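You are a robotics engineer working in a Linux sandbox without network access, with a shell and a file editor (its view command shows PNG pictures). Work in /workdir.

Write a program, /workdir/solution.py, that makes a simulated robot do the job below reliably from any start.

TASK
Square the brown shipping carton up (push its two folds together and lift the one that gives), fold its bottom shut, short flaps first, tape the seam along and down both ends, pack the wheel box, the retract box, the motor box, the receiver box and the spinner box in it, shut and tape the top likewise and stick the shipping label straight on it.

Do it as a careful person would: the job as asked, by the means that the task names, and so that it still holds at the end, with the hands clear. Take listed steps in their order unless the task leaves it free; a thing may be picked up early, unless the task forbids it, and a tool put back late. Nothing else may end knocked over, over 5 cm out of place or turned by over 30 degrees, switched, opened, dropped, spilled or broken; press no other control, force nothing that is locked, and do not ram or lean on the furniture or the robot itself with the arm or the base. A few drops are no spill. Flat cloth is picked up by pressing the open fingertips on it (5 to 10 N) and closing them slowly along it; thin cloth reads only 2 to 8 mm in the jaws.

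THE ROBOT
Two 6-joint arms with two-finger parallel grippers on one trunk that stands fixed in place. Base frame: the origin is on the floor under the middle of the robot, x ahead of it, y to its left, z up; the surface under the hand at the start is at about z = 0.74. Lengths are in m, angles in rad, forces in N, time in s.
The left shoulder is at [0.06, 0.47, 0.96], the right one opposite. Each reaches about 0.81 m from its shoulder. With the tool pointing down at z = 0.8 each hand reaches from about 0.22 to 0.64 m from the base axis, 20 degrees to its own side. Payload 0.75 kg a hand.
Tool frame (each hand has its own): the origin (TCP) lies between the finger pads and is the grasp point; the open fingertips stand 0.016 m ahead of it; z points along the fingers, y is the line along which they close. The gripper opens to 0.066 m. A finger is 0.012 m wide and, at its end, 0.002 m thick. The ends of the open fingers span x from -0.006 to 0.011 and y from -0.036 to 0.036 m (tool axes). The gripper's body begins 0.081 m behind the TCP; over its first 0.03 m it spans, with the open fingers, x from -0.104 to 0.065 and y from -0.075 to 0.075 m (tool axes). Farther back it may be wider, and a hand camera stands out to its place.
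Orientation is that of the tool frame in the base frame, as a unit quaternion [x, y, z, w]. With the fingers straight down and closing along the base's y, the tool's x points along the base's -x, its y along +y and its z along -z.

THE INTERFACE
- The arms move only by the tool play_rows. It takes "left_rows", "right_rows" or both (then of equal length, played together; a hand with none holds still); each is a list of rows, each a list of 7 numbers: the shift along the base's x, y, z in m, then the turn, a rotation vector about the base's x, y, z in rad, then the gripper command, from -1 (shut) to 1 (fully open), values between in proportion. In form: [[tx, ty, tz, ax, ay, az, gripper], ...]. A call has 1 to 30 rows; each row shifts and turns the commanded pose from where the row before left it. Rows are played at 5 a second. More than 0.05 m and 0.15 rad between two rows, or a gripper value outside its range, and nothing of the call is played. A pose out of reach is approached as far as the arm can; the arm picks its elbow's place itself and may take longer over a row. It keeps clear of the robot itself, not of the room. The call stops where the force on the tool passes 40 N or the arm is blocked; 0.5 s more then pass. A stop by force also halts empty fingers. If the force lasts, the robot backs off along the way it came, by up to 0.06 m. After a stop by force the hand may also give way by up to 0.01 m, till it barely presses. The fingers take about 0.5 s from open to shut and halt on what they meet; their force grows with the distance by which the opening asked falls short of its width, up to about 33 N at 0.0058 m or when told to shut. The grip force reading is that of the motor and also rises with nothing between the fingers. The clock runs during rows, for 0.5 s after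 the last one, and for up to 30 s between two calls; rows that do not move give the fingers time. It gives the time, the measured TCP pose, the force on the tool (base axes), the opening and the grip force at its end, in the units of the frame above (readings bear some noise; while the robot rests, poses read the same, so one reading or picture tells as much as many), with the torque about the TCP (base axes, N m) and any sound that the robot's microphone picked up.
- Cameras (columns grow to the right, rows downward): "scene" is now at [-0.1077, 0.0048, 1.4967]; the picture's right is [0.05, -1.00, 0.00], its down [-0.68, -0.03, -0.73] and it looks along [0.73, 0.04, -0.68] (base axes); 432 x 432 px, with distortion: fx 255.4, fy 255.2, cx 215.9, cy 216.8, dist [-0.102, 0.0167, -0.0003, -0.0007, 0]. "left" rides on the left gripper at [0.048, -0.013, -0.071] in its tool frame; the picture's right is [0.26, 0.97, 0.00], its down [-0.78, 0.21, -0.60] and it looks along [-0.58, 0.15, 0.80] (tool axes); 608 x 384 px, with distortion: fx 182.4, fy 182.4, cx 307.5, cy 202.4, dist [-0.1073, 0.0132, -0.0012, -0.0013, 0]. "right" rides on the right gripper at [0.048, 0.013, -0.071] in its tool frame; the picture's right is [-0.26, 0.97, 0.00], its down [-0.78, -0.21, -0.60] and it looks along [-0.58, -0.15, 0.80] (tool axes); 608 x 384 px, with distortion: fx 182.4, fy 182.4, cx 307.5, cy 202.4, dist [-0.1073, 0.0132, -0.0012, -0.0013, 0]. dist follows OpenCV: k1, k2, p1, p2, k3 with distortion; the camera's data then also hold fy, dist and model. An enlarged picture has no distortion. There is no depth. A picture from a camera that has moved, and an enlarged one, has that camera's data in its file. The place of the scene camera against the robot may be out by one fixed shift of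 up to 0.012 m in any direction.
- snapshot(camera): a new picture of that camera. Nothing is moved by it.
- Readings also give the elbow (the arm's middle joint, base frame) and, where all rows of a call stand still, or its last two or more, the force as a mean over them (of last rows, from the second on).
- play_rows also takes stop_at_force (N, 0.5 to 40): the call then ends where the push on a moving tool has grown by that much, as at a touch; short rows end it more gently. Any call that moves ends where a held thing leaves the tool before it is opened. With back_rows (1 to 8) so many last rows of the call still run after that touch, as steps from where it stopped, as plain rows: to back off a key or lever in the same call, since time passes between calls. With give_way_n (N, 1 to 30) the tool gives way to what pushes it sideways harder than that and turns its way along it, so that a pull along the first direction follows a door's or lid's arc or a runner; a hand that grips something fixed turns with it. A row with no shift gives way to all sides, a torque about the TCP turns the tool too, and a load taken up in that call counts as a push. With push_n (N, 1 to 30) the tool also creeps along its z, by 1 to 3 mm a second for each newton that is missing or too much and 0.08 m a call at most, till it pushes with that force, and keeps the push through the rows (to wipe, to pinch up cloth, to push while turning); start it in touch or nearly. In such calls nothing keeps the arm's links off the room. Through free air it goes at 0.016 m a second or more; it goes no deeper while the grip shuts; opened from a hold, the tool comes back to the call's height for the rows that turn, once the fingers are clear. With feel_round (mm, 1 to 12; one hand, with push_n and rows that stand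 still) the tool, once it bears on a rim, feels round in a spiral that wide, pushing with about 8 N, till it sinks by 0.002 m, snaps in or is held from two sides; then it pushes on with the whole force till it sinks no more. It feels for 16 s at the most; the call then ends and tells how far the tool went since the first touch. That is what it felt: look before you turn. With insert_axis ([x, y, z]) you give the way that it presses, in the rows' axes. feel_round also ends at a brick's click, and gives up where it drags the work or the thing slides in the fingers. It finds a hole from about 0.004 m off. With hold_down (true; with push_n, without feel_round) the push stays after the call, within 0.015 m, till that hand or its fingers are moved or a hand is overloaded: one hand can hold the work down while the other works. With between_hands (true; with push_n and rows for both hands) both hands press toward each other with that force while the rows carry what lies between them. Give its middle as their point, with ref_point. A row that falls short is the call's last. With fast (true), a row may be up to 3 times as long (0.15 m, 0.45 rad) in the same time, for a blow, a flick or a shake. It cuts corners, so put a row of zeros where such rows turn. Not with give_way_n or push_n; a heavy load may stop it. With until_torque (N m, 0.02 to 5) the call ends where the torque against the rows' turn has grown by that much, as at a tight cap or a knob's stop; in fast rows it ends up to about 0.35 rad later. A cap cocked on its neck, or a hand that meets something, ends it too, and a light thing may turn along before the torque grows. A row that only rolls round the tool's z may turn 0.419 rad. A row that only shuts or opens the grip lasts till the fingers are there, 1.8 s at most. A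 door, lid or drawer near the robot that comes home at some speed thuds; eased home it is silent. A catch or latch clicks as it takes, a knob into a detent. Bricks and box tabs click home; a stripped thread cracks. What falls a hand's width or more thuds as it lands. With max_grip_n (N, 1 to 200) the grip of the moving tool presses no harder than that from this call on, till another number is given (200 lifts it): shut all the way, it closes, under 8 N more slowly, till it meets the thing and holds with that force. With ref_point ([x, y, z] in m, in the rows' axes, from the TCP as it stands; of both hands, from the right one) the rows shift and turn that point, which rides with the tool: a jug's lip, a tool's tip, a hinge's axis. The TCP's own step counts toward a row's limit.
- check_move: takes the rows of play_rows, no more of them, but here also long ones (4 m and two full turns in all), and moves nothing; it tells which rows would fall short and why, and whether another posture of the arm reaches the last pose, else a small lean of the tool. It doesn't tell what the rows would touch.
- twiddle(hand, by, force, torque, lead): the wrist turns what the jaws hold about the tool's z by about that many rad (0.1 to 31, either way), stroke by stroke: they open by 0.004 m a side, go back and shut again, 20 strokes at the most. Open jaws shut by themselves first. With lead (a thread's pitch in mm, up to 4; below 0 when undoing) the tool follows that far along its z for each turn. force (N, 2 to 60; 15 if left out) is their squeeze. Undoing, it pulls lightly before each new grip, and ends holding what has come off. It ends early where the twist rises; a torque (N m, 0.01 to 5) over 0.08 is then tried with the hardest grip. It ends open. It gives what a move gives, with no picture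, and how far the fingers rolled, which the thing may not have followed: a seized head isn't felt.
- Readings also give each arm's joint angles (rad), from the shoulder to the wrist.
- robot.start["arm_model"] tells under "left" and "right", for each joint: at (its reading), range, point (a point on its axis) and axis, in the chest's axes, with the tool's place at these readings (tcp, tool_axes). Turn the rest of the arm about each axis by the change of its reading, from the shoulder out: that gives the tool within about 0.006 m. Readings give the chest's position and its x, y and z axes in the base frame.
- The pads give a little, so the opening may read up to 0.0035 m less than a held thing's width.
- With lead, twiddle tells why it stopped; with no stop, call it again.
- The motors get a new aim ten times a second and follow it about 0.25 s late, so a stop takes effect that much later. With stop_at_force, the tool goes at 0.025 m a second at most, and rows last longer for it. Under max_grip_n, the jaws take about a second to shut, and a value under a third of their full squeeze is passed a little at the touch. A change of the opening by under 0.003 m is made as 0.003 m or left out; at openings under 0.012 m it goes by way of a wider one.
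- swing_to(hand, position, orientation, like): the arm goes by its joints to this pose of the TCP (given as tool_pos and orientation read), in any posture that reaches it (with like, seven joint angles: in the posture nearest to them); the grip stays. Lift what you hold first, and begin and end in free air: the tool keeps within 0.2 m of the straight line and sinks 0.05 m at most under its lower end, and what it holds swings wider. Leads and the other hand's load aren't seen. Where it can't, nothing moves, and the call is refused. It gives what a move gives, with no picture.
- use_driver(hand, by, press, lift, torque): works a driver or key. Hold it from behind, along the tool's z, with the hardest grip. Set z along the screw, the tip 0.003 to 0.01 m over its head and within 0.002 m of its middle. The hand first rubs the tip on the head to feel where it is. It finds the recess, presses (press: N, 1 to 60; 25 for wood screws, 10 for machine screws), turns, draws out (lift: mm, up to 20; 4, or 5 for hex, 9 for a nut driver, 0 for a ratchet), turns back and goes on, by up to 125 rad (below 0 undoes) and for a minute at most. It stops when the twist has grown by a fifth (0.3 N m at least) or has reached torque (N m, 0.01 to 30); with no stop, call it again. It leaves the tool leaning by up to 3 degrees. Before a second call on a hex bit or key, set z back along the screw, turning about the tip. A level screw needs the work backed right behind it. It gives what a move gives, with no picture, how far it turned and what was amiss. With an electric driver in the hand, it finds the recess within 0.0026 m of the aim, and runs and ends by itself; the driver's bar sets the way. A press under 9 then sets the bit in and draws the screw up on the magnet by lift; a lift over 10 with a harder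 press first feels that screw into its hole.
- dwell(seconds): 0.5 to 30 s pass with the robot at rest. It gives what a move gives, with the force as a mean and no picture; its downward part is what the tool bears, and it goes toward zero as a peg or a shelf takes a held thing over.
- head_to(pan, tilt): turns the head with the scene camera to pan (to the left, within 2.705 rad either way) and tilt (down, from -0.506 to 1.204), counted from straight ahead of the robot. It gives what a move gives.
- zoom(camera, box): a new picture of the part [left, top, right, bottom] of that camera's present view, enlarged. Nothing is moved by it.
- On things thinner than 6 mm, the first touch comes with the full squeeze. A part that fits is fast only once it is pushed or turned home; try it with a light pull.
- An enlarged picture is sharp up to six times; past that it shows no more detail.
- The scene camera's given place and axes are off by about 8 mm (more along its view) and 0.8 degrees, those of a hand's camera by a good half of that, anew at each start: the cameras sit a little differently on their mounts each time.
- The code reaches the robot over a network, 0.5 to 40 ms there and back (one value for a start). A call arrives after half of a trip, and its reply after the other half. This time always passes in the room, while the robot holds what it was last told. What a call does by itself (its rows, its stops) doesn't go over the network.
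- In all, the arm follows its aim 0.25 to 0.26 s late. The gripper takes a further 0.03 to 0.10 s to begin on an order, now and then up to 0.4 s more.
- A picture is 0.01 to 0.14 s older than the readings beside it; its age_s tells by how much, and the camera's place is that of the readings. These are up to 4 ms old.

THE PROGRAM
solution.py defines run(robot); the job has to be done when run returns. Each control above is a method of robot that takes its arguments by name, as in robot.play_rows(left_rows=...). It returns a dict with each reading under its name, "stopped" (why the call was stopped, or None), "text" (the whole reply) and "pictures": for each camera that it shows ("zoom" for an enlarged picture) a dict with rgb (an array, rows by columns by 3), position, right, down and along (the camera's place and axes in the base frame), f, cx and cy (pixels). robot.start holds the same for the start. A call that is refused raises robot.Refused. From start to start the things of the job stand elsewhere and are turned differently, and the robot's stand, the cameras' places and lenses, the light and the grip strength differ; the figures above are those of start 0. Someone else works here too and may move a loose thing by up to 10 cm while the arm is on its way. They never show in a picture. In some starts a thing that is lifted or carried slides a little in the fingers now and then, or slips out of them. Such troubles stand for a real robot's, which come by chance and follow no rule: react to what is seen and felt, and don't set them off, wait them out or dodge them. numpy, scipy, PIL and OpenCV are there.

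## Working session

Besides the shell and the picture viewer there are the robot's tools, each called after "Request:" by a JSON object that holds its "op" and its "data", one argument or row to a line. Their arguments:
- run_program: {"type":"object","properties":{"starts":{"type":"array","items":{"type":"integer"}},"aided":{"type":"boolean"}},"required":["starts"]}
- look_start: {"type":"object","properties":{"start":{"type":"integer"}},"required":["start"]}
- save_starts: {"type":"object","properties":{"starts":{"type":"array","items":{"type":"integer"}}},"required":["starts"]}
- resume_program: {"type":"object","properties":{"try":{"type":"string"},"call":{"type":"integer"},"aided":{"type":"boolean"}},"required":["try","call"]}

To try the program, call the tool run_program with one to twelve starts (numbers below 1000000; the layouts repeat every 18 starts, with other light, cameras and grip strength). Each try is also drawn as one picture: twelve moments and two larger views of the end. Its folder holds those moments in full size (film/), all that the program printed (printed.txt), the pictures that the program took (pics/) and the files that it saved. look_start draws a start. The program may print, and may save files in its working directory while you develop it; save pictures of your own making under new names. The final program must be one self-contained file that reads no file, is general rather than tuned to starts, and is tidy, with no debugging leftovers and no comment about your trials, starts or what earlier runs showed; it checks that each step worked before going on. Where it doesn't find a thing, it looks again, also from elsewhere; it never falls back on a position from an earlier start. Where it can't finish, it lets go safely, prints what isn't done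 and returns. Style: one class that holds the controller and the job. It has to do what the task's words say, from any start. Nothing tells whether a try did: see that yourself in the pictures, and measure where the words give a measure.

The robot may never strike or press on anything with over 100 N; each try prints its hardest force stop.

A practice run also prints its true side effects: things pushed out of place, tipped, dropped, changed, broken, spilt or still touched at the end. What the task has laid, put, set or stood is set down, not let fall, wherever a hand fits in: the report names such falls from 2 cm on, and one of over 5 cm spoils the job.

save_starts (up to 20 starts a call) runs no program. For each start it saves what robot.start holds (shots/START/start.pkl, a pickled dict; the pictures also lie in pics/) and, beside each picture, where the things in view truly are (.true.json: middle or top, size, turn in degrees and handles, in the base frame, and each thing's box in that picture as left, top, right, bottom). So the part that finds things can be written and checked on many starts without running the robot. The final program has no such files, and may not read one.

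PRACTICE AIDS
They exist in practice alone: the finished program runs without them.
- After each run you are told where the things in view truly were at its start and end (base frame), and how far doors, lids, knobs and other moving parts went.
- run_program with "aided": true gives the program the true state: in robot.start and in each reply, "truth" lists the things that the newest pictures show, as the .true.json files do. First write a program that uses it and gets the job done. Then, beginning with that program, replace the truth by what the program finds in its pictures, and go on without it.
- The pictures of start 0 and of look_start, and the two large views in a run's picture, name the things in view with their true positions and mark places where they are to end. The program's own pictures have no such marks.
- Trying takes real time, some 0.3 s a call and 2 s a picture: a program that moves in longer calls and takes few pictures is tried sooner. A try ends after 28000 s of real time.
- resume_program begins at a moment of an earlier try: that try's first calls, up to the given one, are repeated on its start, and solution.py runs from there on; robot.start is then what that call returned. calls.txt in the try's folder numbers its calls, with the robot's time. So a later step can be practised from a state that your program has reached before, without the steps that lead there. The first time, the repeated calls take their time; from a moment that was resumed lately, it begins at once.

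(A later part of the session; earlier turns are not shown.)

```bash
cd /workdir; cat src/c_arms.py src/e_carton.py
```

```text
# Where the carton is worked on: x, y and the way of its seam.
STAND_PLACE = vec(0.375, 0.02, 90)
TAPE_PLACE = vec(0.37, 0.06, 41)
TURN_PLACE = vec(0.38, 0.02, 47)

# Two stacks that leave the near short flap room to swing. For each box: the box under it, how far behind
# its middle it is held, and its middle along the seam with the hand's lean, as it sinks and as it is let go.
STOWAGE = {'wheel': (None, 0.016, (0.04, 28), (0.072, 30)), 'retract': ('wheel', 0.016, (0.04, 28), (0.072, 30)),
           'motor': (None, 0.0, (-0.022, 15), (-0.008, 18)), 'receiver': ('retract', 0.012, (0.04, 28), (0.072, 31)),
           'spinner': ('motor', 0.0, (-0.012, 18), (0.007, 18))}

# Joint angles from which the hand cameras look at the flat carton.
OUTLOOKS = np.array([[0.5, 0.6, 1.0, 0.35, 1.7, -0.3], [0.0, 0.33, 1.7, 0.74, 1.38, -1.36], [0.27, 0.34, 1.76, 0.68, 1.11, -2.1],
                     [0.55, -0.04, 2.2, 0.52, 0.51, -1.02], [0.75, 0.17, 1.9, 0.0, 0.67, 0.22], [0.65, 0.09, 2.0, -0.05, 0.66, 1.36],
                     [1.1, 0.06, 1.76, -0.55, 1.17, 1.13], [0.62, 0.5, 1.1, -0.08, 1.62, 1.3]])


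class Packer:
    def __init__(self, robot):
        self.robot = robot
        self.now = robot.start
        self.bias = {h: np.zeros(6) for h in HANDS}  # true joint angles less their readings
        self.trim = {h: np.zeros(6) for h in HANDS}  # lead of the aim that carries the load
        self.lead = {h: np.zeros(6) for h in HANDS}  # lead of the aim that overcomes friction
        self.aim = {h: self.reading(h) for h in HANDS}  # what the motors were last told
        self.goal = {h: self.joints(h) for h in HANDS}  # where the joints are meant to be
        self.jaws = {h: 1.0 for h in HANDS}
        self.heard = ''
        self.adrift = set()  # hands whose aim the robot has cut short
        self.gain = {c: np.ones(3) for c in CAMERAS}  # white balance
        self.slip = {c: np.zeros(6) for c in CAMERAS}  # errors of the cameras on their mounts
        self.lens = {}
        self.stance = 'lying'
        self.place = vec(0.42, 0.01, 90, 2)  # the carton's x, y, way of its seam and angle between its walls
        self.gun = None  # the tape gun's pose in the left hand
        self.gun_home = self.gun_place = None  # where it lay and where it was lifted from
        self.packed = {}  # the level of the top of each box in the carton
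        self.upper, self.lower = np.zeros(4), np.zeros(4)  # angles of its flaps

    # Arms

    def call(self, name, **arguments):
        reply = getattr(self.robot, name)(**arguments)
        if 'left_tool_pos' in reply:
            self.now = reply
        self.heard += ' '.join(line for line in reply['text'].splitlines() if line.startswith('heard'))
        return reply

    def reading(self, hand):
        return np.array(self.now[hand + '_tool_pos']), Rotation.from_quat(self.now[hand + '_orientation']).as_matrix()

    def joints(self, hand):
        return np.delete(self.now[hand + '_joint angles'], 2) + self.bias[hand]

    def pose(self, hand):
        return forward(hand, self.joints(hand))

    def target(self, hand):
        return forward(hand, self.goal[hand])

    def gap(self, hand):
        return self.now[hand + '_finger_gap']

    def span(self):
        """The distance between the two hands' fingertips."""
        left, right = (placed(self.pose(h), Z * TIP) for h in HANDS)
        return np.linalg.norm(left - right)

    def solve(self, hand, pose):
        q = inverse(hand, pose)
        if q is None:
            raise RuntimeError(f'the {hand} hand cannot reach {pose[0].round(3)}')
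        return q

    def drive(self, paths, push={}, again=4):
        """Play lists of joint angles, one per hand, with the leads for load and friction added."""
        rows, stages = {h: [] for h in paths}, []
        last = {h: self.joints(h) for h in paths}
        for i in range(max(map(len, paths.values()))):
            aims = {}
            for h, path in paths.items():
                q = self.goal[h] = path[min(i, len(path) - 1)]
                way = q - last[h]
                self.lead[h] = np.where(np.abs(way) > 0.002, FRICTION * np.sign(way), self.lead[h] * (i > 0))
                last[h] = q
                lead = self.trim[h] + self.lead[h] + self.strain(h, push.get(h, np.zeros(3)))
                aims[h] = forward(h, np.clip(q - self.bias[h] + lead, LOW, HIGH))
            parts = max(steps(self.aim[h], aims[h], 0.049, 0.147) for h in paths)
            stages += [i] * parts
            for h in paths:
                rows[h] += [[*map(float, offset(self.aim[h], aims[h]) / parts), float(self.jaws[h])]] * parts
                self.aim[h] = aims[h]
        for first in range(0, len(stages), 30):
            reply = self.call('play_rows', **{h + '_rows': rows[h][first:first + 30] for h in paths})
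            self.adrift |= {h for h in paths if h + ' hand out of reach' in reply['text']}
            if reply['stopped']:
                self.adrift |= set(paths)
                self.aim.update({h: self.reading(h) for h in paths})
                row = re.search(r'row (\d+).*left the tool', reply['stopped'])
                if row and again:
                    i = stages[first + int(row[1]) - 1]
                    return self.drive({h: path[min(i, len(path) - 1):] for h, path in paths.items()}, push, again - 1)
                self.goal.update({h: self.joints(h) for h in paths})
                self.relax(*paths)
                raise RuntimeError(f'a move was cut short ({reply["stopped"]})')

    def route(self, paths, shift, angle):
        """Joint angles along straight lines through lists of poses, in step for both hands."""
        paths = {h: path if isinstance(path, list) else [path] for h, path in paths.items()}
        here = {h: self.target(h) for h in paths}
        out = {h: [] for h in paths}
        for i in range(max(map(len, paths.values()))):
            there = {h: path[min(i, len(path) - 1)] for h, path in paths.items()}
            count = max(steps(here[h], there[h], shift, angle) for h in paths)
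            for h in paths:
                out[h] += [self.solve(h, between(here[h], there[h], (k + 1) / count)) for k in range(count)]
            here = there
        return out

    def glide(self, shift=0.03, push={}, **paths):
        """Move along straight lines through poses, without feedback on the way; `push` gives forces to put on."""
        self.drive(self.route(paths, shift, 0.12), push)

    def travel(self, **poses):
        """Move through free air, joint by joint."""
        paths = {}
        for h, pose in poses.items():
            q0, q1 = self.goal[h], self.solve(h, pose)
            marks = [forward(h, q0 + (q1 - q0) * t) for t in np.linspace(0, 1, 11)]
            count = max(steps(a, b, 0.004, 0.013) for a, b in zip(marks, marks[1:]))
            paths[h] = [q0 + (q1 - q0) * (k + 1) / count for k in range(count)]
        self.drive(paths)

    def learn_load(self, hand):
        """Take over as load whatever part of the joints' lag friction cannot explain."""
        q = inverse(hand, self.aim[hand])
        if q is not None:
            lag = q + self.bias[hand] - self.joints(hand) - self.strain(hand, np.zeros(3))
            self.trim[hand] = np.clip(np.clip(self.trim[hand], lag - FRICTION, lag + FRICTION), -MAX_TRIM, MAX_TRIM)

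    def strain(self, hand, push):
        """How far the joints give under a push of the fingertips or the roller, and under the gun's weight."""
        J, R = jacobian(hand, self.goal[hand]), self.target(hand)[1]
        loads = [(Z * TIP, push)]
        if hand == 'left' and self.gun:
            loads = [(self.gun[0], push), (placed(self.gun, GUN_CENTRE), Z * GUN_WEIGHT)]
        return sum(np.r_[force, np.cross(R @ point, force)] for point, force in loads) @ J / STIFFNESS

    def relax(self, *hands):
        for h in hands:
            self.trim[h] = np.zeros(6)

    def creep(self, shift, **paths):
        """Move through poses in short steps, making up for the load."""
        route = self.route(paths, shift, shift * 10)
        for qs in zip(*route.values()):
            for h in route:
                self.learn_load(h)
            self.drive({h: [q] for h, q in zip(route, qs)})

    def miss(self, hand):
        return offset(self.target(hand), self.pose(hand))

    def settle(self, *hands, within=0.002, tries=4):
        for _ in range(tries):
            late = [h for h in hands if np.linalg.norm(self.miss(h) * vec(1, 1, 1, 0.1, 0.1, 0.1)) > within]
            if not late:
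                return
            for h in late:
                self.learn_load(h)
            self.drive({h: [self.goal[h]] for h in late})

    def grip(self, rows=3, most=200, **jaws):
        self.jaws.update(jaws)
        self.call('play_rows', max_grip_n=most, **{h + '_rows': [[0.0] * 6 + [float(g)]] * rows for h, g in jaws.items()})

    def swing(self, hand, pose):
        """Give the motors a fresh aim."""
        q = self.goal[hand] = self.solve(hand, pose)
        self.adrift.discard(hand)
        p, R = self.aim[hand] = forward(hand, q - self.bias[hand])
        self.call('swing_to', hand=hand, position=p.tolist(), orientation=Rotation.from_matrix(R).as_quat().tolist(),
                  like=np.insert(q - self.bias[hand], 2, 0).tolist())

    def rise(self, height, *hands):
        self.relax(*hands)
        low = [h for h in hands if self.target(h)[0][2] < height - 0.01]
        if low:
            self.glide(0.04, **{h: within_reach(h, shifted(self.target(h), Z * (height - self.target(h)[0][2]))) for h in low})

    def park(self, *hands):
        """Out of the way, with the hand cameras facing the middle of the table."""
        self.relax(*hands)
        self.jaws.update(dict.fromkeys(hands, 1))
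        poses = {h: (vec(0.33, 0.38 * SIDE[h], 1.06), frame(-Z, x=Y * SIDE[h])) for h in hands}
        self.travel(**poses)
        for h in self.adrift & set(hands):
            self.swing(h, poses[h])

    # The carton

    def axes(self):
        """The carton's middle on the floor, the way of its seam and the way to the left of that."""
        return vec(*self.place[:2], 0), heading(self.place[2]), heading(self.place[2] + 90)

    def near(self, x, y, seam, within):
        return np.linalg.norm((self.place[:3] - vec(x, y, seam)) * vec(1, 1, 0.002)) < within

    def insist(self, action, done, failure):
        for _ in range(3):
            if done():
                return
            action()
        if not done():
            raise RuntimeError(failure)

    def hover(self, poses):
        """Bring the hands to the poses that the function gives, anew if the carton has been moved meanwhile."""
        for _ in range(4):
            self.travel(**poses())
            if self.survey(['scene']) < 0.012:
                return
        raise RuntimeError('the carton does not stay in its place')

    def flat_place(self):
        """Where the flat carton leaves room for the fingers at its folds: next to the tape gun and clear of the boxes."""
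        view = self.look('scene')
        boxes = [spot for name in BOXES for spot in self.patches(view, name, TABLE + 0.02, 0.001, 0.02)]
        y = np.clip(placed(self.find_gun(), ROLL)[1] - 0.32, 0.01, 0.06)
        return max((vec(x, y, 90) for x in (0.44, 0.41, 0.47)),
                   key=lambda place: min([0.075] + [np.linalg.norm(place[:2] - vec(0.02, 0.225) - spot) for spot in boxes]))

    def slide_flat(self, goal):
        """Press two fingertips on the flat carton and slide it, the tips trailing."""
        def spots(place):
            return {h: vec(*place[:2], TABLE + 0.01) + heading(place[2]) * 0.13 * SIDE[h] for h in HANDS}

        def ways():
            return {h: unit(spots(goal)[h] - spots(self.place)[h]) for h in HANDS}

        def tips(place, rise):
            return {h: tip_at(p + Z * rise, leaning(ways()[h] * vec(15, 8, 0), x=-X)) for h, p in spots(place).items()}

        self.jaws.update(left=-1, right=-1)
        self.hover(lambda: tips(self.place, 0.06))
        self.glide(0.015, **tips(self.place, 0.008))
        self.settle(*HANDS)
        self.glide(0.01, {h: -Z * 5 for h in HANDS}, **tips(self.place, 0))
        self.glide(0.008, {h: ways()[h] * 5 - Z * 5 for h in HANDS}, **tips(goal, 0))
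        self.rise(0.83, *HANDS)
        self.place[:3] = goal
        self.survey(['scene'])

    def pop_open(self, height):
        """Push the two folds together at their creases, lift the right one and lead it up till the walls stand square."""
        def tips(shear, share=0.0, gap=0.0, rise=0.0):
            c, d, W = self.axes()
            fold = c + d * (LONG + WIDE - 0.11 * share) + W * (0.02 - 0.015 * share) + Z * rise
            other = fold - d * 2 * (LONG + WIDE * cos(shear)) + Z * (height + 2 * WIDE * (sin(shear) - sin(2)))
            lean = np.interp(shear, [60, 88], [20, 42]) - 8 * (gap > 0.002)
            level = table['left'] + np.interp(shear, [45, 58], [0.003, 0.005])
            return {'left': tip_at(fold + d * (0.003 + gap) + Z * level, leaning(d * lean, x=W), 0.003),
                    'right': tip_at(other - d * (0.003 + gap) + Z * table['right'], leaning(-d * 25, x=W), 0.003)}

        def squeeze(force, lift, *shears, share=0.0):
            d = self.axes()[1]
            push = {'left': -d * force, 'right': d * force + Z * lift}
            self.glide(0.011, push, **in_step([tips(shear, share) for shear in shears]))

        def gives():
            squeeze(3, 0, 2)
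            squeeze(7, 0, 2)
            flat = self.span()
            for shear, force in ((9, 8), (15, 11), (24, 12), (31, 12), (31, 16), (31, 21)):
                if not 2 * (LONG + WIDE) - 0.009 < flat < self.span() + 0.06:
                    return False
                squeeze(force, 2, shear)
                if shear > 30 and flat - 0.06 < self.span() < flat - 0.007:
                    return True
            return False

        table = dict.fromkeys(HANDS, TABLE)
        self.jaws.update(left=-1, right=-1)
        self.hover(lambda: tips(2, 0, 0.008, 0.07))
        self.glide(0.02, **tips(2, 0, 0.008, 0.015))
        self.settle(*HANDS, tries=2)
        self.glide(0.006, dict.fromkeys(HANDS, -Z * 5), **in_step([tips(2, 0, 0.008, -0.006)] * 2))
        table = {h: placed(self.pose(h), Z * TIP)[2] for h in HANDS}
        self.relax(*HANDS)
        self.glide(0.008, **in_step([tips(2, 0, 0.008, 0.003), tips(2, 0, 0.002)]))
        self.settle(*HANDS, within=0.0012, tries=3)
        if gives():
            for shear, force, share in ((45, 8, 0), (58, 6, 0), (58, 5, 1), (75, 5, 1), (90, 4.5, 1)):
                squeeze(force, 1, shear, share=share)
            squeeze(1.5, 0, 75, 60, 45, 33, share=1)
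            self.place += np.r_[-self.axes()[1][:2] * 0.1, 0, 24]
            self.glide(0.02, **{h: shifted(self.target(h), self.axes()[1] * 0.02 * SIDE[h]) for h in HANDS})
        else:
            squeeze(2, 0, 2)
            self.glide(0.02, **tips(2, 0, 0.01))
        self.rise(0.95, *HANDS)
        self.park(*HANDS)
        self.survey(shear=20)

    def stand_up(self):
        """Take the lying carton by the flap of its top wall, draw it nearer, tip it up over its far edge and set it down."""
        def grasp(depth, rise):
            c, d, W = self.axes()
            edge = c + W * (half - depth) - d * aside + Z * (TABLE + height + rise)
            return tip_at(edge, turn(d, 40) @ frame(heading(self.place[2] - 65), y=-Z))

        def tipped(angle, rise=0.0):
            x, y, seam = self.place[:3] + (STAND_PLACE - X * (half + height / 2) - self.place[:3]) * min(angle / 55, 1)
            d, W, pitch = heading(seam), heading(seam + 90), max(angle + 6, 40)
            foot = vec(x, y, TABLE - 0.004 + rise) - W * half - d * aside
            hinge = foot + turn(d, angle) @ (W * (2 * half - FLAP) + Z * height)
            return tip_at(hinge + turn(d, pitch) @ W * (FLAP - 0.022), turn(d, pitch) @ frame(heading(seam - 65), y=-Z))

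        half, aside = TALL + BOARD + FLAP, 0.02 * cos(self.place[3])
        self.jaws['right'] = 1
        height = 1.5 * BOARD + 2 * WIDE * sin(self.place[3])
        self.hover(lambda: {'right': grasp(-0.01, 0.1)})
        self.glide(0.02, right=grasp(0.004, 0.015))
        self.settle('right')
        self.glide(0.015, right=grasp(0.028, -0.004))
        self.jaws['right'] = -1
        self.glide(0.008, right=grasp(0.028, 0.028))
        self.glide(0.02, right=[tipped(angle) for angle in (15, 30, 45, 55, 65, 75)])
        self.glide(0.012, right=[tipped(83, 0.012), tipped(90, 0.022), tipped(90, 0.022)])
        self.glide(0.006, right=tipped(90))
        self.grip(right=0.3)
        self.glide(right=shifted(tipped(90), tipped(90)[1] @ Z * -0.05))
        self.park('right')
        self.tell_apart(('on stilts', np.r_[STAND_PLACE, self.place[3]], self.upper, self.lower),
                        ('lying', self.place, self.upper, self.lower))

    def twist_square(self):
        """Take the short flaps and bend the walls' creases past square, so that they spring back to square.

        Each short flap is tilted in while its corner with the near long flap is open, lest it catch on that flap's end.
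        """
        def grasps(place, radius, **tilts):
            c, d, u = vec(*place[:2], self.middle()[2] + TALL), heading(place[2]), heading(place[2] + place[3])
            axes = {h: turn(u, -tilts.get(h, 0) * SIDE[h]) for h in HANDS}
            reach = d * LONG - u * 0.01 + np.cross(u, Z) * BOARD / 2
            return {h: tip_at(c + reach * SIDE[h] + axes[h] @ Z * radius, axes[h] @ frame(-Z, x=u)) for h in HANDS}

        self.jaws.update(left=0.3, right=0.3)
        self.hover(lambda: grasps(self.place, 0.113))
        self.settle(*HANDS, within=0.003)
        self.glide(0.015, **grasps(self.place, 0.053))
        self.grip(left=-1, right=-1)
        if min(map(self.gap, HANDS)) > 0.0012:
            stages = ((60, 0, 0), (72, 0, 9), (95, 0, 9), (115, 0, 9), (130, 9, 9), (150, 9, 9), (150, 9, 9), (120, 9, 9), (92, 9, 9))
            self.glide(0.02, **in_step([grasps(np.r_[STAND_PLACE, shear], 0.058, left=a, right=b) for shear, a, b in stages]))
            self.place, self.upper[1::2] = np.r_[STAND_PLACE, 90], 6
            self.grip(left=0.3, right=0.3)
            self.glide(**grasps(self.place, 0.11))
        self.grip(left=0.3, right=0.3)
        self.rise(1.05, *HANDS)
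        self.park(*HANDS)
        self.survey(shear=15, flaps=3)

    def square_up(self):
        def open_up():
            goal = self.flat_place()
            self.insist(lambda: self.slide_flat(goal), lambda: self.near(*goal, 0.015), 'the flat carton does not slide')
            self.pop_open(next(heights))

        heights = iter((0.0085, 0.007, 0.0095))
        self.insist(open_up, lambda: self.place[3] > 18, 'the carton does not open')
        self.insist(self.stand_up, lambda: self.stance == 'on stilts', 'the carton does not stand')
        self.insist(self.twist_square, lambda: self.place[3] > 82, 'the carton does not stay square')

    def on_flap(self, index, angle, radius, gap):
        """A point that is `gap` off the outer face of an upper flap at this angle."""
        c, d, W = self.axes()
        out, hinge = (-W, d, W, -d)[index], self.middle()[2] + TALL + BOARD * (index % 2 == 0)
        return (c + out * ((WIDE, LONG)[index % 2] - radius * sin(angle) + gap * cos(angle))
                + Z * (hinge + radius * cos(angle) + gap * sin(angle)))

    def start_short_flaps(self):
        """Fold the short flaps part way with the pad of one open finger each: the walls shear under a push that can slide."""
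        def pads(angle, gap=0.004, radius=0.06):
            c, d, W = self.axes()
            lean = np.interp(angle, [10, 65], [4, 28])
            return {h: tip_at(self.on_flap(2 - side, angle, radius, gap), leaning(d * side * lean, x=W), 0.003, 0.02 * side)
                    for h, side in SIDE.items()}

        self.jaws.update(left=0.2, right=0.2)
        self.hover(lambda: pads(0, 0.014, 0.11))
        self.settle(*HANDS, within=0.003)
        self.glide(0.02, **pads(0, 0.014))
        self.glide(0.01, **in_step([pads(angle) for angle in range(5, 76, 10)]))
        self.glide(**in_step([pads(55), pads(35, 0.012), pads(30, 0.04, 0.11)]))
        self.upper[1::2] = 35
        self.park(*HANDS)
        self.survey(shear=10, flaps=6)

    def short_flap_tips(self, angle, gap=0.004, radius=0.06):
        lean = np.interp(angle, [130, 150, 170], [20, 0, -15])
        radius = radius if angle <= 130 else 0.045
        outs = {h: self.axes()[1] * SIDE[h] for h in HANDS}
        return {h: tip_at(self.on_flap(2 - SIDE[h], angle, radius, gap), leaning(out * lean, x=-out), 0.008)
                for h, out in outs.items()}

    def fold_short_flaps(self):
        """Bend both short flaps far into the carton, so that they spring back no farther than to level."""
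        tips = self.short_flap_tips
        self.jaws.update(left=-1, right=-1)
        self.hover(lambda: tips(20, 0.045, 0.08))
        self.glide(0.02, **tips(25, 0.02))
        self.settle(*HANDS, within=0.003)
        self.glide(**in_step([tips(angle) for angle in range(30, 131, 10)]))
        self.glide(0.008, **in_step([tips(angle) for angle in (140, 150, 160, 170, 170)]))
        if max(np.linalg.norm(self.miss(h)[:3]) for h in HANDS) > 0.025:
            raise RuntimeError('the short flaps do not fold in')
        self.glide(0.02, **in_step([tips(150), tips(125)]))
        self.rise(self.middle()[2] + 0.17, *HANDS)
        self.upper[1::2] = 95
        self.park(*HANDS)
        self.survey(flaps=3)

    def carry(self, goal):
        """Move the open carton by its left long flap."""
        def grasp(place, rise):
            d, W, out = heading(place[2]), heading(place[2] + 90), -self.upper[2]
            spot = vec(*place[:2], top + rise) + W * (WIDE + BOARD / 2 + (FLAP - 0.015) * sin(out))
            return tip_at(spot, leaning(d * 12, x=d))

        top = self.middle()[2] + TALL + BOARD + FLAP
        self.jaws['left'] = 0.2
        self.hover(lambda: {'left': grasp(self.place, 0.03)})
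        self.settle('left', within=0.003)
        self.glide(left=grasp(self.place, -0.03))
        self.grip(left=-1)
        self.glide(left=[grasp(self.place[:3] + (goal - self.place[:3]) * t, 0.012) for t in (0, 0.33, 0.66, 1)])
        self.place[:3] = goal
        self.glide(0.012, left=grasp(self.place, -0.028))
        self.grip(left=0.2)
        self.rise(top + 0.05, 'left')
        self.park('left')
        self.survey(flaps=3)

    def long_flap_tips(self, angle, gap=0.004, radius=0.057):
        c, d, W = self.axes()
        return {'left': tip_at(self.on_flap(2, angle, radius, gap), leaning(W * 38, x=-d), 0.003),
                'right': tip_at(self.on_flap(0, angle, radius, gap), leaning(-W * 30 - d * 18, y=d), 0.003)}

    def flare_long_flaps(self):
        """Bend the long flaps outward to make room for the hand."""
        def tips(angle, gap=-0.005, radius=0.068):
            return self.long_flap_tips(angle, gap, radius)

        self.jaws.update(left=-1, right=-1)
        self.hover(lambda: tips(-25, -0.03, 0.13))
        self.glide(**tips(0, -0.022, 0.1))
        self.settle(*HANDS, within=0.003)
        self.glide(0.015, **in_step([tips(0, -0.018)] + [tips(-angle) for angle in range(0, 51, 10)]))
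        self.glide(**in_step([tips(-25, -0.02), tips(-25, -0.03, 0.13)]))
        self.upper[::2] = -15
        self.park(*HANDS)
        self.survey(flaps=8)

    def fold_long_flaps(self, *hands):
        def tips(angle, *where):
            return {h: self.long_flap_tips(angle, *where)[h] for h in hands}

        start = min(self.upper[::2].min(), 0)
        self.glide(**tips(start, 0.014))
        self.settle(*hands)
        self.creep(0.005, **in_step([tips(angle) for angle in np.linspace(start, 20, 4)]))
        self.creep(0.01, **in_step([tips(angle) for angle in range(30, 81, 10)]))
        self.relax(*hands)
        self.glide(0.01, dict.fromkeys(hands, -Z * 9), **in_step([tips(90), tips(95), tips(95)]))

    def leave_long_flaps(self):
        self.relax(*HANDS)
        way_out = [self.long_flap_tips(angle, 0.015) for angle in range(90, 29, -10)] + [self.long_flap_tips(20, 0.04, 0.12)]
        self.glide(**in_step(way_out))
        self.upper[:] = 48, 90, 48, 90
        self.park(*HANDS)
        self.survey(flaps=10)

    def crease_long_flaps(self):
        self.jaws.update(left=-1, right=-1)
        self.hover(lambda: self.long_flap_tips(0, 0.035, 0.115))
        self.fold_long_flaps(*HANDS)
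        self.leave_long_flaps()

    def fold_top(self):
        """The boxes leave the far short flap no room to be bent in, so it is held down till a long flap lies on it."""
        def far(angle, gap=0.004, radius=0.06):
            c, d, W = self.axes()
            return tip_at(self.on_flap(1, angle, radius, gap) + W * 0.035, leaning(d * 20 + W * 8, x=-W), 0.003)

        def tips(angle, *where):
            return {'left': far(min(angle, 93), *where), 'right': self.short_flap_tips(angle, *where)['right']}

        self.jaws.update(left=-1, right=-1)
        self.hover(lambda: tips(0, 0.025, 0.11))
        self.glide(0.02, **tips(0, 0.02))
        self.settle(*HANDS, within=0.003)
        self.glide(**in_step([tips(angle) for angle in range(0, 101, 10)]))
        self.glide(0.01, {'left': -Z * 8}, left=[far(93)] * 2)
        self.glide(0.008, right=[tips(angle)['right'] for angle in (110, 120, 130, 140)])
        self.glide(0.008, {'right': -self.axes()[1] * 5}, right=[tips(angle)['right'] for angle in (150, 160, 170, 170)])
        if np.linalg.norm(self.miss('right')[:3]) > 0.025:
            raise RuntimeError('the near short flap does not fold in')
        self.glide(0.02, right=[tips(angle)['right'] for angle in (150, 125)])
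        for hand, angle in (('right', self.upper[0]), ('left', self.upper[2])):
            outside = self.long_flap_tips(angle, 0.03, 0.115)[hand]
            self.rise(self.top() + 0.14, hand)
            self.glide(**{hand: [shifted(outside, Z * 0.04), outside]})
            self.fold_long_flaps(hand)
        self.leave_long_flaps()

    def seam_hold(self, rise, lean=36, askew=52):
        c, d, W = self.axes()
        way = heading(self.place[2] - 180 + askew)
        return tip_at(c + d * 0.033 + Z * (self.top() + rise), leaning(way * lean, x=way), 0.011)

    def top(self):
        return self.middle()[2] + TALL + 2 * BOARD

    def hold_long_flaps(self):
        """Push the creased long flaps shut, one finger of the right hand on each, leaning so far that the tips slide."""
        self.jaws['right'] = 1
        for _ in range(3):
            self.hover(lambda: {'right': self.seam_hold(0.08, 42, 10)})
            self.settle('right')
            self.glide(0.01, right=self.seam_hold(0.04, 42, 10))
            self.glide(0.01, {'right': -Z * 7}, right=self.seam_hold(0.02, 42, 10))
            self.glide(0.01, {'right': -Z * 14}, right=[self.seam_hold(0, 42, 10)] * 2 + [self.seam_hold(0)] * 2)
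            if self.miss('right')[2] < 0.008:
                self.upper[:] = 90
                self.survey(['scene'], flaps=3)
                return
            self.rise(self.top() + 0.08, 'right')
            self.park('right')
            self.survey(flaps=10)
        raise RuntimeError('the long flaps do not shut')

    def roll_over(self):
        """Hold the carton by two opposite corners, each between the pads of a hand, and roll it about that diagonal."""
        def tips(place, z, roll, lean, gap=0.0):
            axes = turn(Z, place[2] + DIAGONAL) @ turn(X, roll) @ turn(Z, 45 - DIAGONAL)
            out, across, up = axes.T
            corner = axes @ turn(Z, -45) @ vec(LONG + BOARD, WIDE + BOARD, 0) + out * (gap - 0.017)
            return {h: tip_at(vec(*place[:2], z) + corner * side,
                              frame(-out * side * cos(lean) - up * sin(lean), y=across * side), 0.003) for h, side in SIDE.items()}

        def squeeze(place, *stages, force=13, shift=0.03):
            push = {h: -heading(place[2] + DIAGONAL) * force * SIDE[h] for h in HANDS}
            self.glide(shift, push, **in_step([tips(place, *stage) for stage in stages]))
            return self.span() > 0.24

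        self.jaws.update(left=0.2, right=0.2)
        self.hover(lambda: {h: shifted(pose, Z * 0.11) for h, pose in tips(self.place, 0.86, 0, 45, 0.035).items()})
        self.glide(**tips(self.place, 0.86, 0, 45, 0.022))
        squeeze(self.place, (0.86, 0, 45), force=2, shift=0.01)
        squeeze(self.place, (0.86, 0, 45), (0.86, 0, 45))
        self.grip(4, most=8, left=-1, right=-1)
        squeeze(self.place, (0.9, 0, 45), shift=0.015)
        for stage in ([(0.97, 0, lean) for lean in (45, 30, 15)] + [(0.97, -roll, 0) for roll in range(0, 181, 30)]
                      + [(z, -180, lean) for z, lean in ((0.93, -12), (0.89, -25), (0.86, -38), (0.835, -38))]):
            if not squeeze(TURN_PLACE, stage):
                break
        else:
            squeeze(TURN_PLACE, stage := (0.808, -180, -38), shift=0.006)
        self.jaws.update(left=1, right=1)
        self.relax(*HANDS)
        z, *turned = stage
        self.glide(**in_step([tips(TURN_PLACE, z + rise, *turned, gap) for rise, gap in ((0.007, 0), (0.007, 0), (0.03, 0.04), (1.0 - z, 0.04))]))
        self.grip(1, left=1, right=1)
        self.park(*HANDS)
        self.tell_apart((self.stance, np.r_[TURN_PLACE, self.place[3]], self.upper, self.lower),
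                        ('upright', np.r_[TURN_PLACE + Z * 2 * DIAGONAL, 180 - self.place[3]], self.lower, self.upper))

    def turn_over(self):
        self.insist(self.roll_over, lambda: self.stance == 'upright', 'the carton is not turned over')
```

Request:
{"op": "resume_program", "data": {
  "try": "089_start26",
  "call": 247,
  "aided": true
}}

```text
start 26: the program ran to its end; ended at 355 s after 31 calls; force stops 0; side effects: none; picture: runs/090_start26/film.png
truly, at the start (base frame, m): wheel box middle [0.393, -0.329, 0.755], turned 15.0 degrees; brown shipping carton inside top [0.389, 0.078, 0.828], turned -99.0 degrees; retract box middle [0.613, -0.299, 0.756], turned 174.0 degrees; motor box middle [0.297, -0.268, 0.76], turned -97.0 degrees; receiver box middle [0.302, -0.389, 0.752], turned 87.0 degrees; spinner box middle [0.411, -0.425, 0.761], turned 113.0 degrees; shipping label middle [0.503, 0.481, 0.815], turned -91.0 degrees; brown shipping carton left bottom flap middle [0.35, 0.12, 0.749], turned to 0.0 degrees (shut 90.0, open 0.0); brown shipping carton front bottom flap middle [0.341, 0.086, 0.742], turned to 0.0 degrees (shut 90.0, open 0.0); brown shipping carton back wall middle [0.408, -0.096, 0.752], turned to 178.0 degrees (shut 90.0, open 0.0); brown shipping carton left wall middle [0.439, 0.106, 0.749], turned to 2.0 degrees (shut 90.0, open 0.0); brown shipping carton back bottom flap middle [0.315, -0.082, 0.752], turned to 0.0 degrees (shut 90.0, open 0.0); brown shipping carton back top flap middle [0.501, -0.11, 0.752], turned to 0.0 degrees (shut 90.0, open 0.0); brown shipping carton left top flap middle [0.528, 0.093, 0.749], turned to 0.0 degrees (shut 90.0, open 0.0); brown shipping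 carton front top flap middle [0.526, 0.058, 0.742], turned to 0.0 degrees (shut 90.0, open 0.0); red tape gun middle [0.424, 0.325, 0.769], turned 0.0 degrees
truly, at the end (base frame, m): brown shipping carton middle [0.437, 0.066, 0.794], turned -55.0 degrees; wheel box middle [0.393, -0.329, 0.755], turned 15.0 degrees; brown shipping carton inside top [0.367, 0.017, 0.749], turned -55.0 degrees; retract box middle [0.613, -0.299, 0.756], turned 174.0 degrees; motor box middle [0.297, -0.268, 0.76], turned -97.0 degrees; receiver box middle [0.302, -0.389, 0.752], turned 87.0 degrees; spinner box middle [0.411, -0.425, 0.761], turned 113.0 degrees; shipping label middle [0.503, 0.481, 0.815], turned -91.0 degrees; brown shipping carton left top flap middle [0.293, 0.119, 0.883], turned to -1.2 degrees (shut 90.0, open 0.0); red tape gun middle [0.428, 0.326, 0.769], turned 1.0 degrees; brown shipping carton right top flap middle [0.433, -0.081, 0.883], turned to 0.7 degrees (shut 90.0, open 0.0); label feeder middle [0.529, 0.481, 0.777], turned -91.0 degrees; brown shipping carton front top flap middle [0.436, 0.065, 0.888], turned to 0.8 degrees (shut 90.0, open 0.0); brown shipping carton left wall middle [0.295, 0.119, 0.793], turned to 92.1 degrees (shut 90.0, open 0.0); brown shipping carton back top flap middle [0.29, -0.028, 0.886], turned to -0.3 degrees (shut 90.0, open 0.0); brown shipping carton right wall middle [0.434, -0.081, 0.793], turned to 92.1 degrees (shut 90.0, open 0.0)
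truly, parts that move: brown shipping carton left bottom flap turns from 90 (shut) to 0 (open) degrees: 0 at the start, -0.7 to 170.3 on the way, 90 at the end; brown shipping carton front bottom flap turns from 90 (shut) to 0 (open) degrees: 0 at the start, -3.2 to 90.3 on the way, 89.4 at the end; brown shipping carton back wall turns from 90 (shut) to 0 (open) degrees: 178 at the start, 80.8 to 178 on the way, 87.9 at the end; brown shipping carton left wall turns from 90 (shut) to 0 (open) degrees: 2 at the start, 2 to 99.2 on the way, 92.1 at the end; brown shipping carton back bottom flap turns from 90 (shut) to 0 (open) degrees: 0 at the start, -13.8 to 90.3 on the way, 90.2 at the end; brown shipping carton back top flap turns from 90 (shut) to 0 (open) degrees: 0 at the start, -1.7 to 3.1 on the way, -0.3 at the end; brown shipping carton left top flap turns from 90 (shut) to 0 (open) degrees: 0 at the start, -1.8 to 0 on the way, -1.2 at the end; brown shipping carton front top flap turns from 90 (shut) to 0 (open) degrees: 0 at the start, -0.5 to 3 on the way, 0.8 at the end
```

```bash
cd /workdir; cat runs/090_start26/printed.txt | cut -c1-1500; cat src/f_tape.py src/y_job.py src/z_run.py; cat dev/dv.py
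```

```text
   [249] f1 see1 q0.98 381,64,43,92 u 90,86,89,85: kbf=90 fbf=89 lbf=90 lw=92 rbf=90 true 378,66,876 yaw 43
[250] 322 g 40 40 N 0 0;[251] 277 g 40 40 N 0 0;[252] 275 g 41 41 N 2 6;[254] 275 g 37 41 N 6 8;[255] 275 g 37 40 N 7 8;[256] 272 g 36 40 N 9 8;[257] 268 g 36 40 N 8 8;[258] 263 g 36 40 N 8 8;[259] 263 g 36 40 N 7 8;[260] 263 g 36 40 N 8 8;[261] 263 g 36 40 N 8 8;[262] 263 g 36 40 N 7 8;[263] 263 g 36 40 N 7 6;[264] 263 g 35 40 N 7 6;[265] 264 g 35 40 N 8 8;[266] 265 g 35 39 N 8 8;[267] 267 g 35 39 N 7 7;[268] 267 g 35 39 N 7 8;[269] 267 g 35 40 N 8 8;[270] 350 g 66 66 N 0 0;   [278] f4 see3 q0.97 366,17,125,88 u 2,-1,3,2: lw=92 true 364,19,793 yaw 125
upright
                                                                                                                                                                                                                                                                                                                                                                                                                                                                                                                                                                                                                                                                                                                                                                                                                                                                                                                                                                                                                                                                                                                                                                                                                                                                                                                                                                                                                                                                                                                                                            

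    # Tape

    def fit_gun(self, camera, x, y, yaws):
        """Pose of the tape gun that lies on the table with its roll near x, y; None if it is not seen there."""
        def pose_of(place):
            return compose(flat_pose(*place, TABLE + 0.029), (-ROLL, np.eye(3)))

        view = self.look(camera, vec(x, y, TABLE), 0.5)
        place, quality = self.locate(gun_layers(), [view], pose_of, [vec(x, y, yaw) for yaw in yaws], vec(0.02, 0.02, 20))
        return pose_of(place) if quality > 0.5 else None

    def find_gun(self):
        self.park('left')
        for camera in ('scene', 'left'):
            spots = self.patches(self.look(camera), 'gun', TABLE + 0.05, 0.002, 0.012)
            for x, y in sorted(spots, key=lambda spot: -spot[1]):
                if lay := self.fit_gun(camera, x, y, range(0, 360, 45)):
                    return lay
        raise RuntimeError('the tape gun is not found')

    def take_gun(self):
        """Take the gun; one that lies too near the trunk for the leaning hand is slid forward first."""
        def lean():
            return GUN_LEAN if placed(lay, GUN_PINCH)[0] > 0.365 else 12

        for _ in range(4):
            lay = self.find_gun()
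            self.jaws['left'] = 0.7
            self.travel(left=shifted(gun_grasp(lay, lean()), Z * 0.1))
            last, lay = lay, self.fit_gun('left', *placed(lay, ROLL)[:2], [bearing(lay[1] @ X)])
            if not lay or np.linalg.norm(lay[0] - last[0]) > 0.02:
                continue
            self.glide(left=shifted(gun_grasp(lay, lean()), Z * 0.045))
            self.settle('left')
            if self.grip_gun(gun_grasp(lay, lean())):
                self.gun_home = self.gun_place = lay
                if lean() < GUN_LEAN:
                    self.gun_place = shifted(lay, X * (0.385 - placed(lay, GUN_PINCH)[0]))
                    self.slide_gun(self.gun_place)
                    self.grip_gun(gun_grasp(self.gun_place))
                self.gun = compose(invert(gun_grasp(lay)), lay)
                self.glide(left=self.gun_path())
                return
            self.grip(left=0.7)
            self.rise(0.9, 'left')
        raise RuntimeError('the tape gun cannot be taken')

    def grip_gun(self, pose):
        self.glide(0.015, left=pose)
        self.settle('left')
        self.grip(5, left=-1)
        self.relax('left')
        return 0.014 < self.gap('left') < 0.03

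    def slide_gun(self, lay):
        self.glide(0.012, {'left': Z * 2}, left=[gun_grasp(lay, 12)] * 2)
        self.grip(left=0.7)

    def gun_path(self):
        """From the table till the gun hangs: the handle rises first, so that its weight does not twist it."""
        p, R = self.gun_place
        return [gun_grasp((p + vec((x - p[0]) * share, 0, rise), R @ turn(Y, angle)))
                for angle, x, share, rise in ((20, 0.57, 0.4, 0.012), (40, 0.535, 0.8, 0.025), (60, 0.465, 1, 0.045), (70, 0.375, 1, 0.12))]

    def return_gun(self):
        self.relax('left')
        self.travel(left=self.gun_path()[-1])
        self.glide(left=self.gun_path()[::-1] + [shifted(gun_grasp(self.gun_place), Z * 0.012)])
        self.gun = None
        self.glide(0.01, left=gun_grasp(self.gun_place))
        self.settle('left', within=0.003, tries=2)
        self.grip(left=0.7)
        self.relax('left')
        if self.gun_home is not self.gun_place:
            self.grip_gun(gun_grasp(self.gun_place, 12))
            self.slide_gun(self.gun_home)
        self.glide(left=[shifted(self.target('left'), Z * rise) for rise in (0.03, 0.15)])
        self.park('left')

    def feel_gun(self):
        """Show the gun to the scene camera to see how it sits in the fingers."""
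        def pose_of(x):
            return compose(self.gun, (pad + x[:3] - spin(x[3:]) @ pad, spin(x[3:])))

        self.travel(left=self.roller(0.08, 0.93 - self.top(), 48, 0.2))
        self.settle('left', within=0.004)
        hand, pad = self.pose('left'), invert(self.gun)[0]
        view = self.look('scene', placed(compose(hand, self.gun), ROLL), 0.45)
        x, quality = self.locate(gun_layers(), [view], lambda x: compose(hand, pose_of(x)),
                                 [vec(slid, 0, 0, 0, twist, 0) for slid in (0, 0.02) for twist in (-0.15, 0, 0.15)],
                                 vec(0.008, 0.0005, 0.005, 0.005, 0.12, 0.005))
        if quality < 0.4 or not 0.014 < self.gap('left') < 0.03:
            raise RuntimeError('the tape gun is not in the hand')
        self.gun = pose_of(x)

    def roller(self, along, rise, slope, aside=0.0):
        """The left hand's pose for the roller along the seam and over the top, the handle at a slope to the seam."""
        c, d, W = self.axes()
        spot = c + d * along + W * aside + Z * (self.top() + rise)
        poses = [compose((spot, frame(W, x=-d * cos(a) - Z * sin(a))), invert(self.gun)) for a in slope - np.arange(12)]
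        return next((pose for pose in poses if stretch('left', pose) < 0.588), poses[-1])

    def side_hold(self, rise):
        c, d, W = self.axes()
        way = heading(self.place[2] - 115)
        return tip_at(c - d * 0.02 - W * 0.065 + Z * (self.top() + rise), leaning(way * 35, x=-way), 0.003)

    def roller_place(self):
        """How far the roller is along the seam and over the top, in mm."""
        c, d, W = self.axes()
        at = placed(self.pose('left'), self.gun[0]) - c
        return vec(at @ d, at[2] - self.top()) * 1000

    def roll(self, *marks, bearing_on=None):
        """Lead the roller through marks of place along and up (mm), slope, and push along and up.

        Where it bears on a wall (0) or on the top (1), that part of its place is taken as felt, so that the push is true.
        """
        d = self.axes()[1]
        for *place, slope, onward, upward in marks:
            if bearing_on is not None:
                place[bearing_on] += np.clip(self.roller_place() - place, -20, 20)[bearing_on]
            self.glide(0.01, {'left': d * onward + Z * upward}, left=self.roller(*vec(*place) / 1000, slope))
        return self.roller_place()

    def tape_near_end(self):
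        """Roll up the near wall and set the roller down just beyond the edge, for the tape bridges only a short gap."""
        self.glide(left=[self.roller(*mark) for mark in ((-0.1, 0.02, 85, 0.19), (-0.17, 0, 95, 0.12), (-0.16, -0.025, 104), (-0.15, -0.04, 111))])
        self.settle('left', tries=2)
        self.heard = ''
        self.roll((-136, -40, 112, 3, 0))
        wall = self.roll((-136, -40, 112, 4, 0), bearing_on=0)[0]
        self.roll((wall, -20, 110, 4, 1), (wall, -5, 108, 4, 1))
        for rise in (28, 40):
            self.roll((wall, rise - 18, 106, 3.5, 1), (wall, rise - 7, 104, 3, 1), (-103, rise, 102, 0.5, 1), (-103, 25, 102, 0, 0))
            self.settle('left', within=0.003, tries=2)
            along, over = self.roll((-103, 10, 102, 0, -5))
            self.relax('left')
            if along > -121 and over > -8:
                return
        raise RuntimeError('the roller does not get over the near edge')

    def tape_along(self):
        """The roller holds the flaps from here on, so the right hand makes way and holds the carton at its side."""
        self.relax('right')
        self.glide(right=self.seam_hold(0.03))
        self.jaws['right'] = -1
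        self.glide(right=[self.side_hold(0.03), self.side_hold(0.008)])
        self.settle('right')
        self.glide(0.01, {'right': -Z * 10}, right=self.side_hold(0))
        self.roll((-85, 10, 100, 1, -7), (-45, 10, 90, 1, -7), (30, 10, 75, 1, -7), (95, 10, 50, 1, -7), bearing_on=1)

    def tape_far_end(self):
        """Roll down the far wall and tilt the gun till its blade cuts; tells whether the strip was heard to be whole."""
        self.roll((125, 12, 40, 0, -6))
        for out in (140, 148, 155):
            if self.roll((out, 2, 32, 0, -2), (out, -14, 24, 0, 0))[1] < 0:
                break
        so_far = self.heard.count('rip')
        self.roll((136, -16, 20, -3, 0))
        if self.roll(*[(136, rise, 20, -3, 0) for rise in (-20, -30, -40, -48)], bearing_on=0)[1] > -25:
            raise RuntimeError('the roller does not get down the far wall')
        whole = 'snap' not in self.heard and self.heard.count('rip') > so_far
        self.heard, wall = '', self.roller_place()[0]
        for slope in range(32, 80, 6):
            if 'snap' not in self.heard:
                self.roll((wall, -48, slope, -2, 0))
        self.roll((170, -45, 55, 0, 0))
        self.glide(left=[self.roller(0.17, 0.03, 65), self.roller(0.12, 0.03, 75, 0.17)])
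        return whole

    def tape_seam(self):
        """Tape the held flaps: up the near wall, along the seam and down the far wall."""
        self.take_gun()
        self.feel_gun()
        self.tape_near_end()
        self.tape_along()
        whole = self.tape_far_end()
        self.rise(self.top() + 0.06, 'right')
        self.park('right')
        self.return_gun()
        self.survey(flaps=15)
        return whole

    def taped(self):
        """Whether the long flaps lie shut and the tape, redder than the board, covers the seam and goes down the near wall."""
        def redness(*asides):
            pixels = project(view, line + W * vec(*asides)[:, None, None])
            return np.median(sample(view['rgb'][..., 0], pixels) / (sample(view['rgb'][..., 1], pixels) + 0.001), axis=0)

        c, d, W = self.axes()
        view = self.look('scene', self.middle(), 0.4)
        marks = [(along, 0) for along in np.linspace(-0.112, 0.104, 25)] + [(-LONG - BOARD, -down) for down in (0.012, 0.02, 0.028)]
        line = np.array([c + d * along + Z * (self.top() + rise) for along, rise in marks])
        return self.upper[::2].min() > 80 and np.all(redness(-0.008, 0, 0.008) > 1.04 * redness(-0.06, -0.05, 0.05, 0.06))

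    def seal(self):
        """Tape the seam, and once more if the strip broke."""
        for again in range(3):
            self.hold_long_flaps()
            if (self.tape_seam() or again) and self.taped():
                return
        raise RuntimeError('the seam is not taped')

    # The job

    def bring_to_tape_place(self):
        self.insist(lambda: self.carry(TAPE_PLACE), lambda: self.near(*TAPE_PLACE, 0.015), 'the carton is not where it is taped')

    def shut_bottom(self):
        self.start_short_flaps()
        self.fold_short_flaps()
        self.bring_to_tape_place()
        self.crease_long_flaps()

    def pack(self):
        self.bring_to_tape_place()
        self.flare_long_flaps()
        for name in BOXES:
            self.stow_box(name, self.take_box(name))

    def let_go(self):
        if self.gun:
            self.rise(1.1, 'left')
            self.return_gun()
        self.grip(left=1, right=1)
        self.rise(1.06, *HANDS)

    def work(self):
        job = [('calibrating', self.calibrate), ('squaring the carton up', self.square_up), ('folding the bottom', self.shut_bottom),
               ('taping the bottom', self.seal), ('turning the carton over', self.turn_over), ('packing the boxes', self.pack),
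               ('folding the top', self.fold_top), ('taping the top', self.seal), ('sticking the label on', self.stick_label)]
        for i, (_, step) in enumerate(job):
            try:
                step()
            except (RuntimeError, self.robot.Refused) as trouble:
                print(f'Stopped: {trouble}. Not done: {", ".join(name for name, _ in job[i:])}.')
                try:
                    self.let_go()
                except (RuntimeError, self.robot.Refused) as trouble:
                    print(f'The hands are not clear: {trouble}.')
                return
        print('The carton is packed, taped and labelled.')


def run(robot):
    Packer(robot).work()

import os, pickle, traceback, time
from PIL import Image
np.set_printoptions(precision=3, suppress=True, linewidth=200)
DRY='dry' in os.getcwd()
def variant(): return int(os.getcwd().split('start')[-1].split('_')[0].split('/')[0])//18
def I(v,k=1): return ','.join(f'{x*k:.0f}' for x in v)
def _drawn(view,drawing):
    o=(np.clip(view['rgb'],0,1)*255).astype(np.uint8).copy()
    for s in drawing: cv2.polylines(o,[cv2.convexHull((np.clip(s,-1e4,1e4)*16).astype(np.int32))],True,(0,255,0),1,cv2.LINE_AA,4)
    return o
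_fit=fit; _K=[0]; LASTQ=[1]
def fit(draw,x,guess,spread,views,likes,reaches):
    if DRY: return guess.copy(),1.0
    x,q=_fit(draw,x,guess,spread,views,likes,reaches); _K[0]+=1; LASTQ[0]=q
    ims=[_drawn(v,d) for v,d in list(zip(views,draw(x)))[:3]]
    Image.fromarray(np.hstack([cv2.resize(m,(m.shape[1]*384//m.shape[0],384)) for m in ims])).save(f'fit{_K[0]:03d}.jpg',quality=90)
    return x,q
if DRY: overlay=lambda draw,guess,spread,likes:(guess.copy(),1)
class Dev(Packer):
    def __init__(s,robot,state=None,n=0):
        s.n=n; s.log=[]; s.v={}; s.last=robot.start; s.T={}; s.verbose=False; s.tracing=''
        Packer.__init__(s,robot)
        if state:
            if '_start' not in state: state=state.replace('/','_start%s/'%('5' if DRY else os.getcwd().split('start')[-1].split('_')[0]))
            d=pickle.load(open('/workdir/runs/'+state+'.state','rb')); now=s.now; s.__dict__.update(d); s.now=s.now if DRY else now
    def call(s,name,**k):
        r=Packer.call(s,name,**k); s.heard+='rip snap' if DRY else ''; s.n+=1; s.last=r
        if r.get('truth'): s.T.update({t['name'].replace('brown shipping carton ',''):dict(t,n=s.n) for t in r['truth']})
        if name=='play_rows': s.log.append((s.n,dict(s.aim),dict(s.goal),{k:v for k,v in r.items() if k not in('pictures','text','truth')}))
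        ex=[l for l in r['text'].split('\n') if not l.startswith(('stops so far','clock','left_','right_','chest','head pan','left joints allow','right joints allow','picture','zoom','camera')) and 'times; it has' not in l and l.strip() not in ('','taken')]
        if ex and name not in('zoom','snapshot'): print(f'  <{s.n} {name}>',' / '.join(ex).replace('out of reach, approached as far as the arm can','OOR')[:200])
        if s.tracing and name=='play_rows':
            s.show('',[h for h in HANDS if h+'_rows' in k])
            if s.tracing!='-': s.flaps(only=s.tracing,snap=True)
        return r
    def save(s,name):
        d={k:v for k,v in s.__dict__.items() if k not in('robot','log','last','tracing','verbose') and not callable(v)}; d['now']={k:v for k,v in s.now.items() if k!='pictures'}
        pickle.dump(d,open(name+'.state','wb')); print('SAVED',name,s.n,'t',round(s.now['clock']))
    def show(s,tag='',hands=HANDS):
        o=f'[{s.n}] {tag}'
        for h in hands:
            m=s.miss(h); o+=f' | {h[0]} p {I(s.pose(h)[0],1e3)} e {I(m[:3],1e3)} r {I(np.degrees(m[3:]))}'+(f' T {I(s.trim[h],1e3)}' if abs(s.trim[h]).max()>0.03 else '')+f' g {s.gap(h)*1e3:.0f}'
        print(o)
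    def peek(s,P,size,name,cam='scene'):
        v=s.look(cam,P,size)
        if not DRY: Image.fromarray((np.clip(v['rgb'],0,1)*255).astype(np.uint8)).save(name+'.png'); pickle.dump(dict(v,hsv=None,truth=s.last.get('truth')),open(name+'.pkl','wb'))
        return v
    def true_carton(s):
        ok=lambda k:k in s.T and s.T[k]['n']>=s.n-2
        for a,b in(('front wall','back wall'),('left wall','right wall')):
            if ok(a) and ok(b): return f" true {I((vec(*s.T[a]['centre'])+s.T[b]['centre'])/2,1e3)} yaw {s.T.get('inside',{}).get('yaw',0)+180:.0f}"
        return f" in {I(s.T['inside']['top'],1e3)} yaw {s.T['inside']['yaw']+180:.0f}" if ok('inside') else ''
    def flaps(s,tag='',snap=False,only='flap'):
        if snap: s.look('scene')
        o='   '+str(tag)+':'
        for k,t in sorted(s.T.items()):
            if 'now' in t and (only in k or k=='left wall') and (abs(t['now'])>2 or k=='front bottom flap') and t['n']>=s.n-3: o+=' '+''.join(w[0] if w!='back' else 'k' for w in k.split())+f"={t['now']:.0f}"
        print(o+s.true_carton())
    def survey(s,cameras=CAMERAS,**k):
        try: return Packer.survey(s,cameras,**k)
        finally: s.flaps(f'[{s.n}] f{_K[0]} see{len(cameras)} q{LASTQ[0]:.2f} {I(s.place*vec(1e3,1e3,1,1))} u {I(s.upper)}')
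    def balance(s,v): return v if DRY else Packer.balance(s,v)
    def adjust(s,v):
        q=Packer.adjust(s,v); print('calib',round(q,2),I(s.place*vec(1e3,1e3,1,1)),'|',' | '.join(I(s.bias[h],1e3) for h in HANDS),'|',I(s.slip['scene'],1e3),s.true_carton()); return q
    def roll(s,*marks,**k):
        for m in marks:
            r=Packer.roll(s,m,**k)
            if s.verbose: gunline(s,I(m),True)
        return r
    def thing(s,name,tag=''):
        t=s.T.get(name); print('   ',tag,name,{k:v for k,v in t.items() if k in('centre','top','yaw','tilt')} if t else None); return t
def run(robot):
    S=[]
    try: main(robot,S)
    except Exception: print(('DRY ' if DRY else '')+traceback.format_exc()[-(900 if DRY else 500):])
    if S and not DRY: pickle.dump(S[0].log,open('log2.pkl','wb'))
    print(' '*3000)
```

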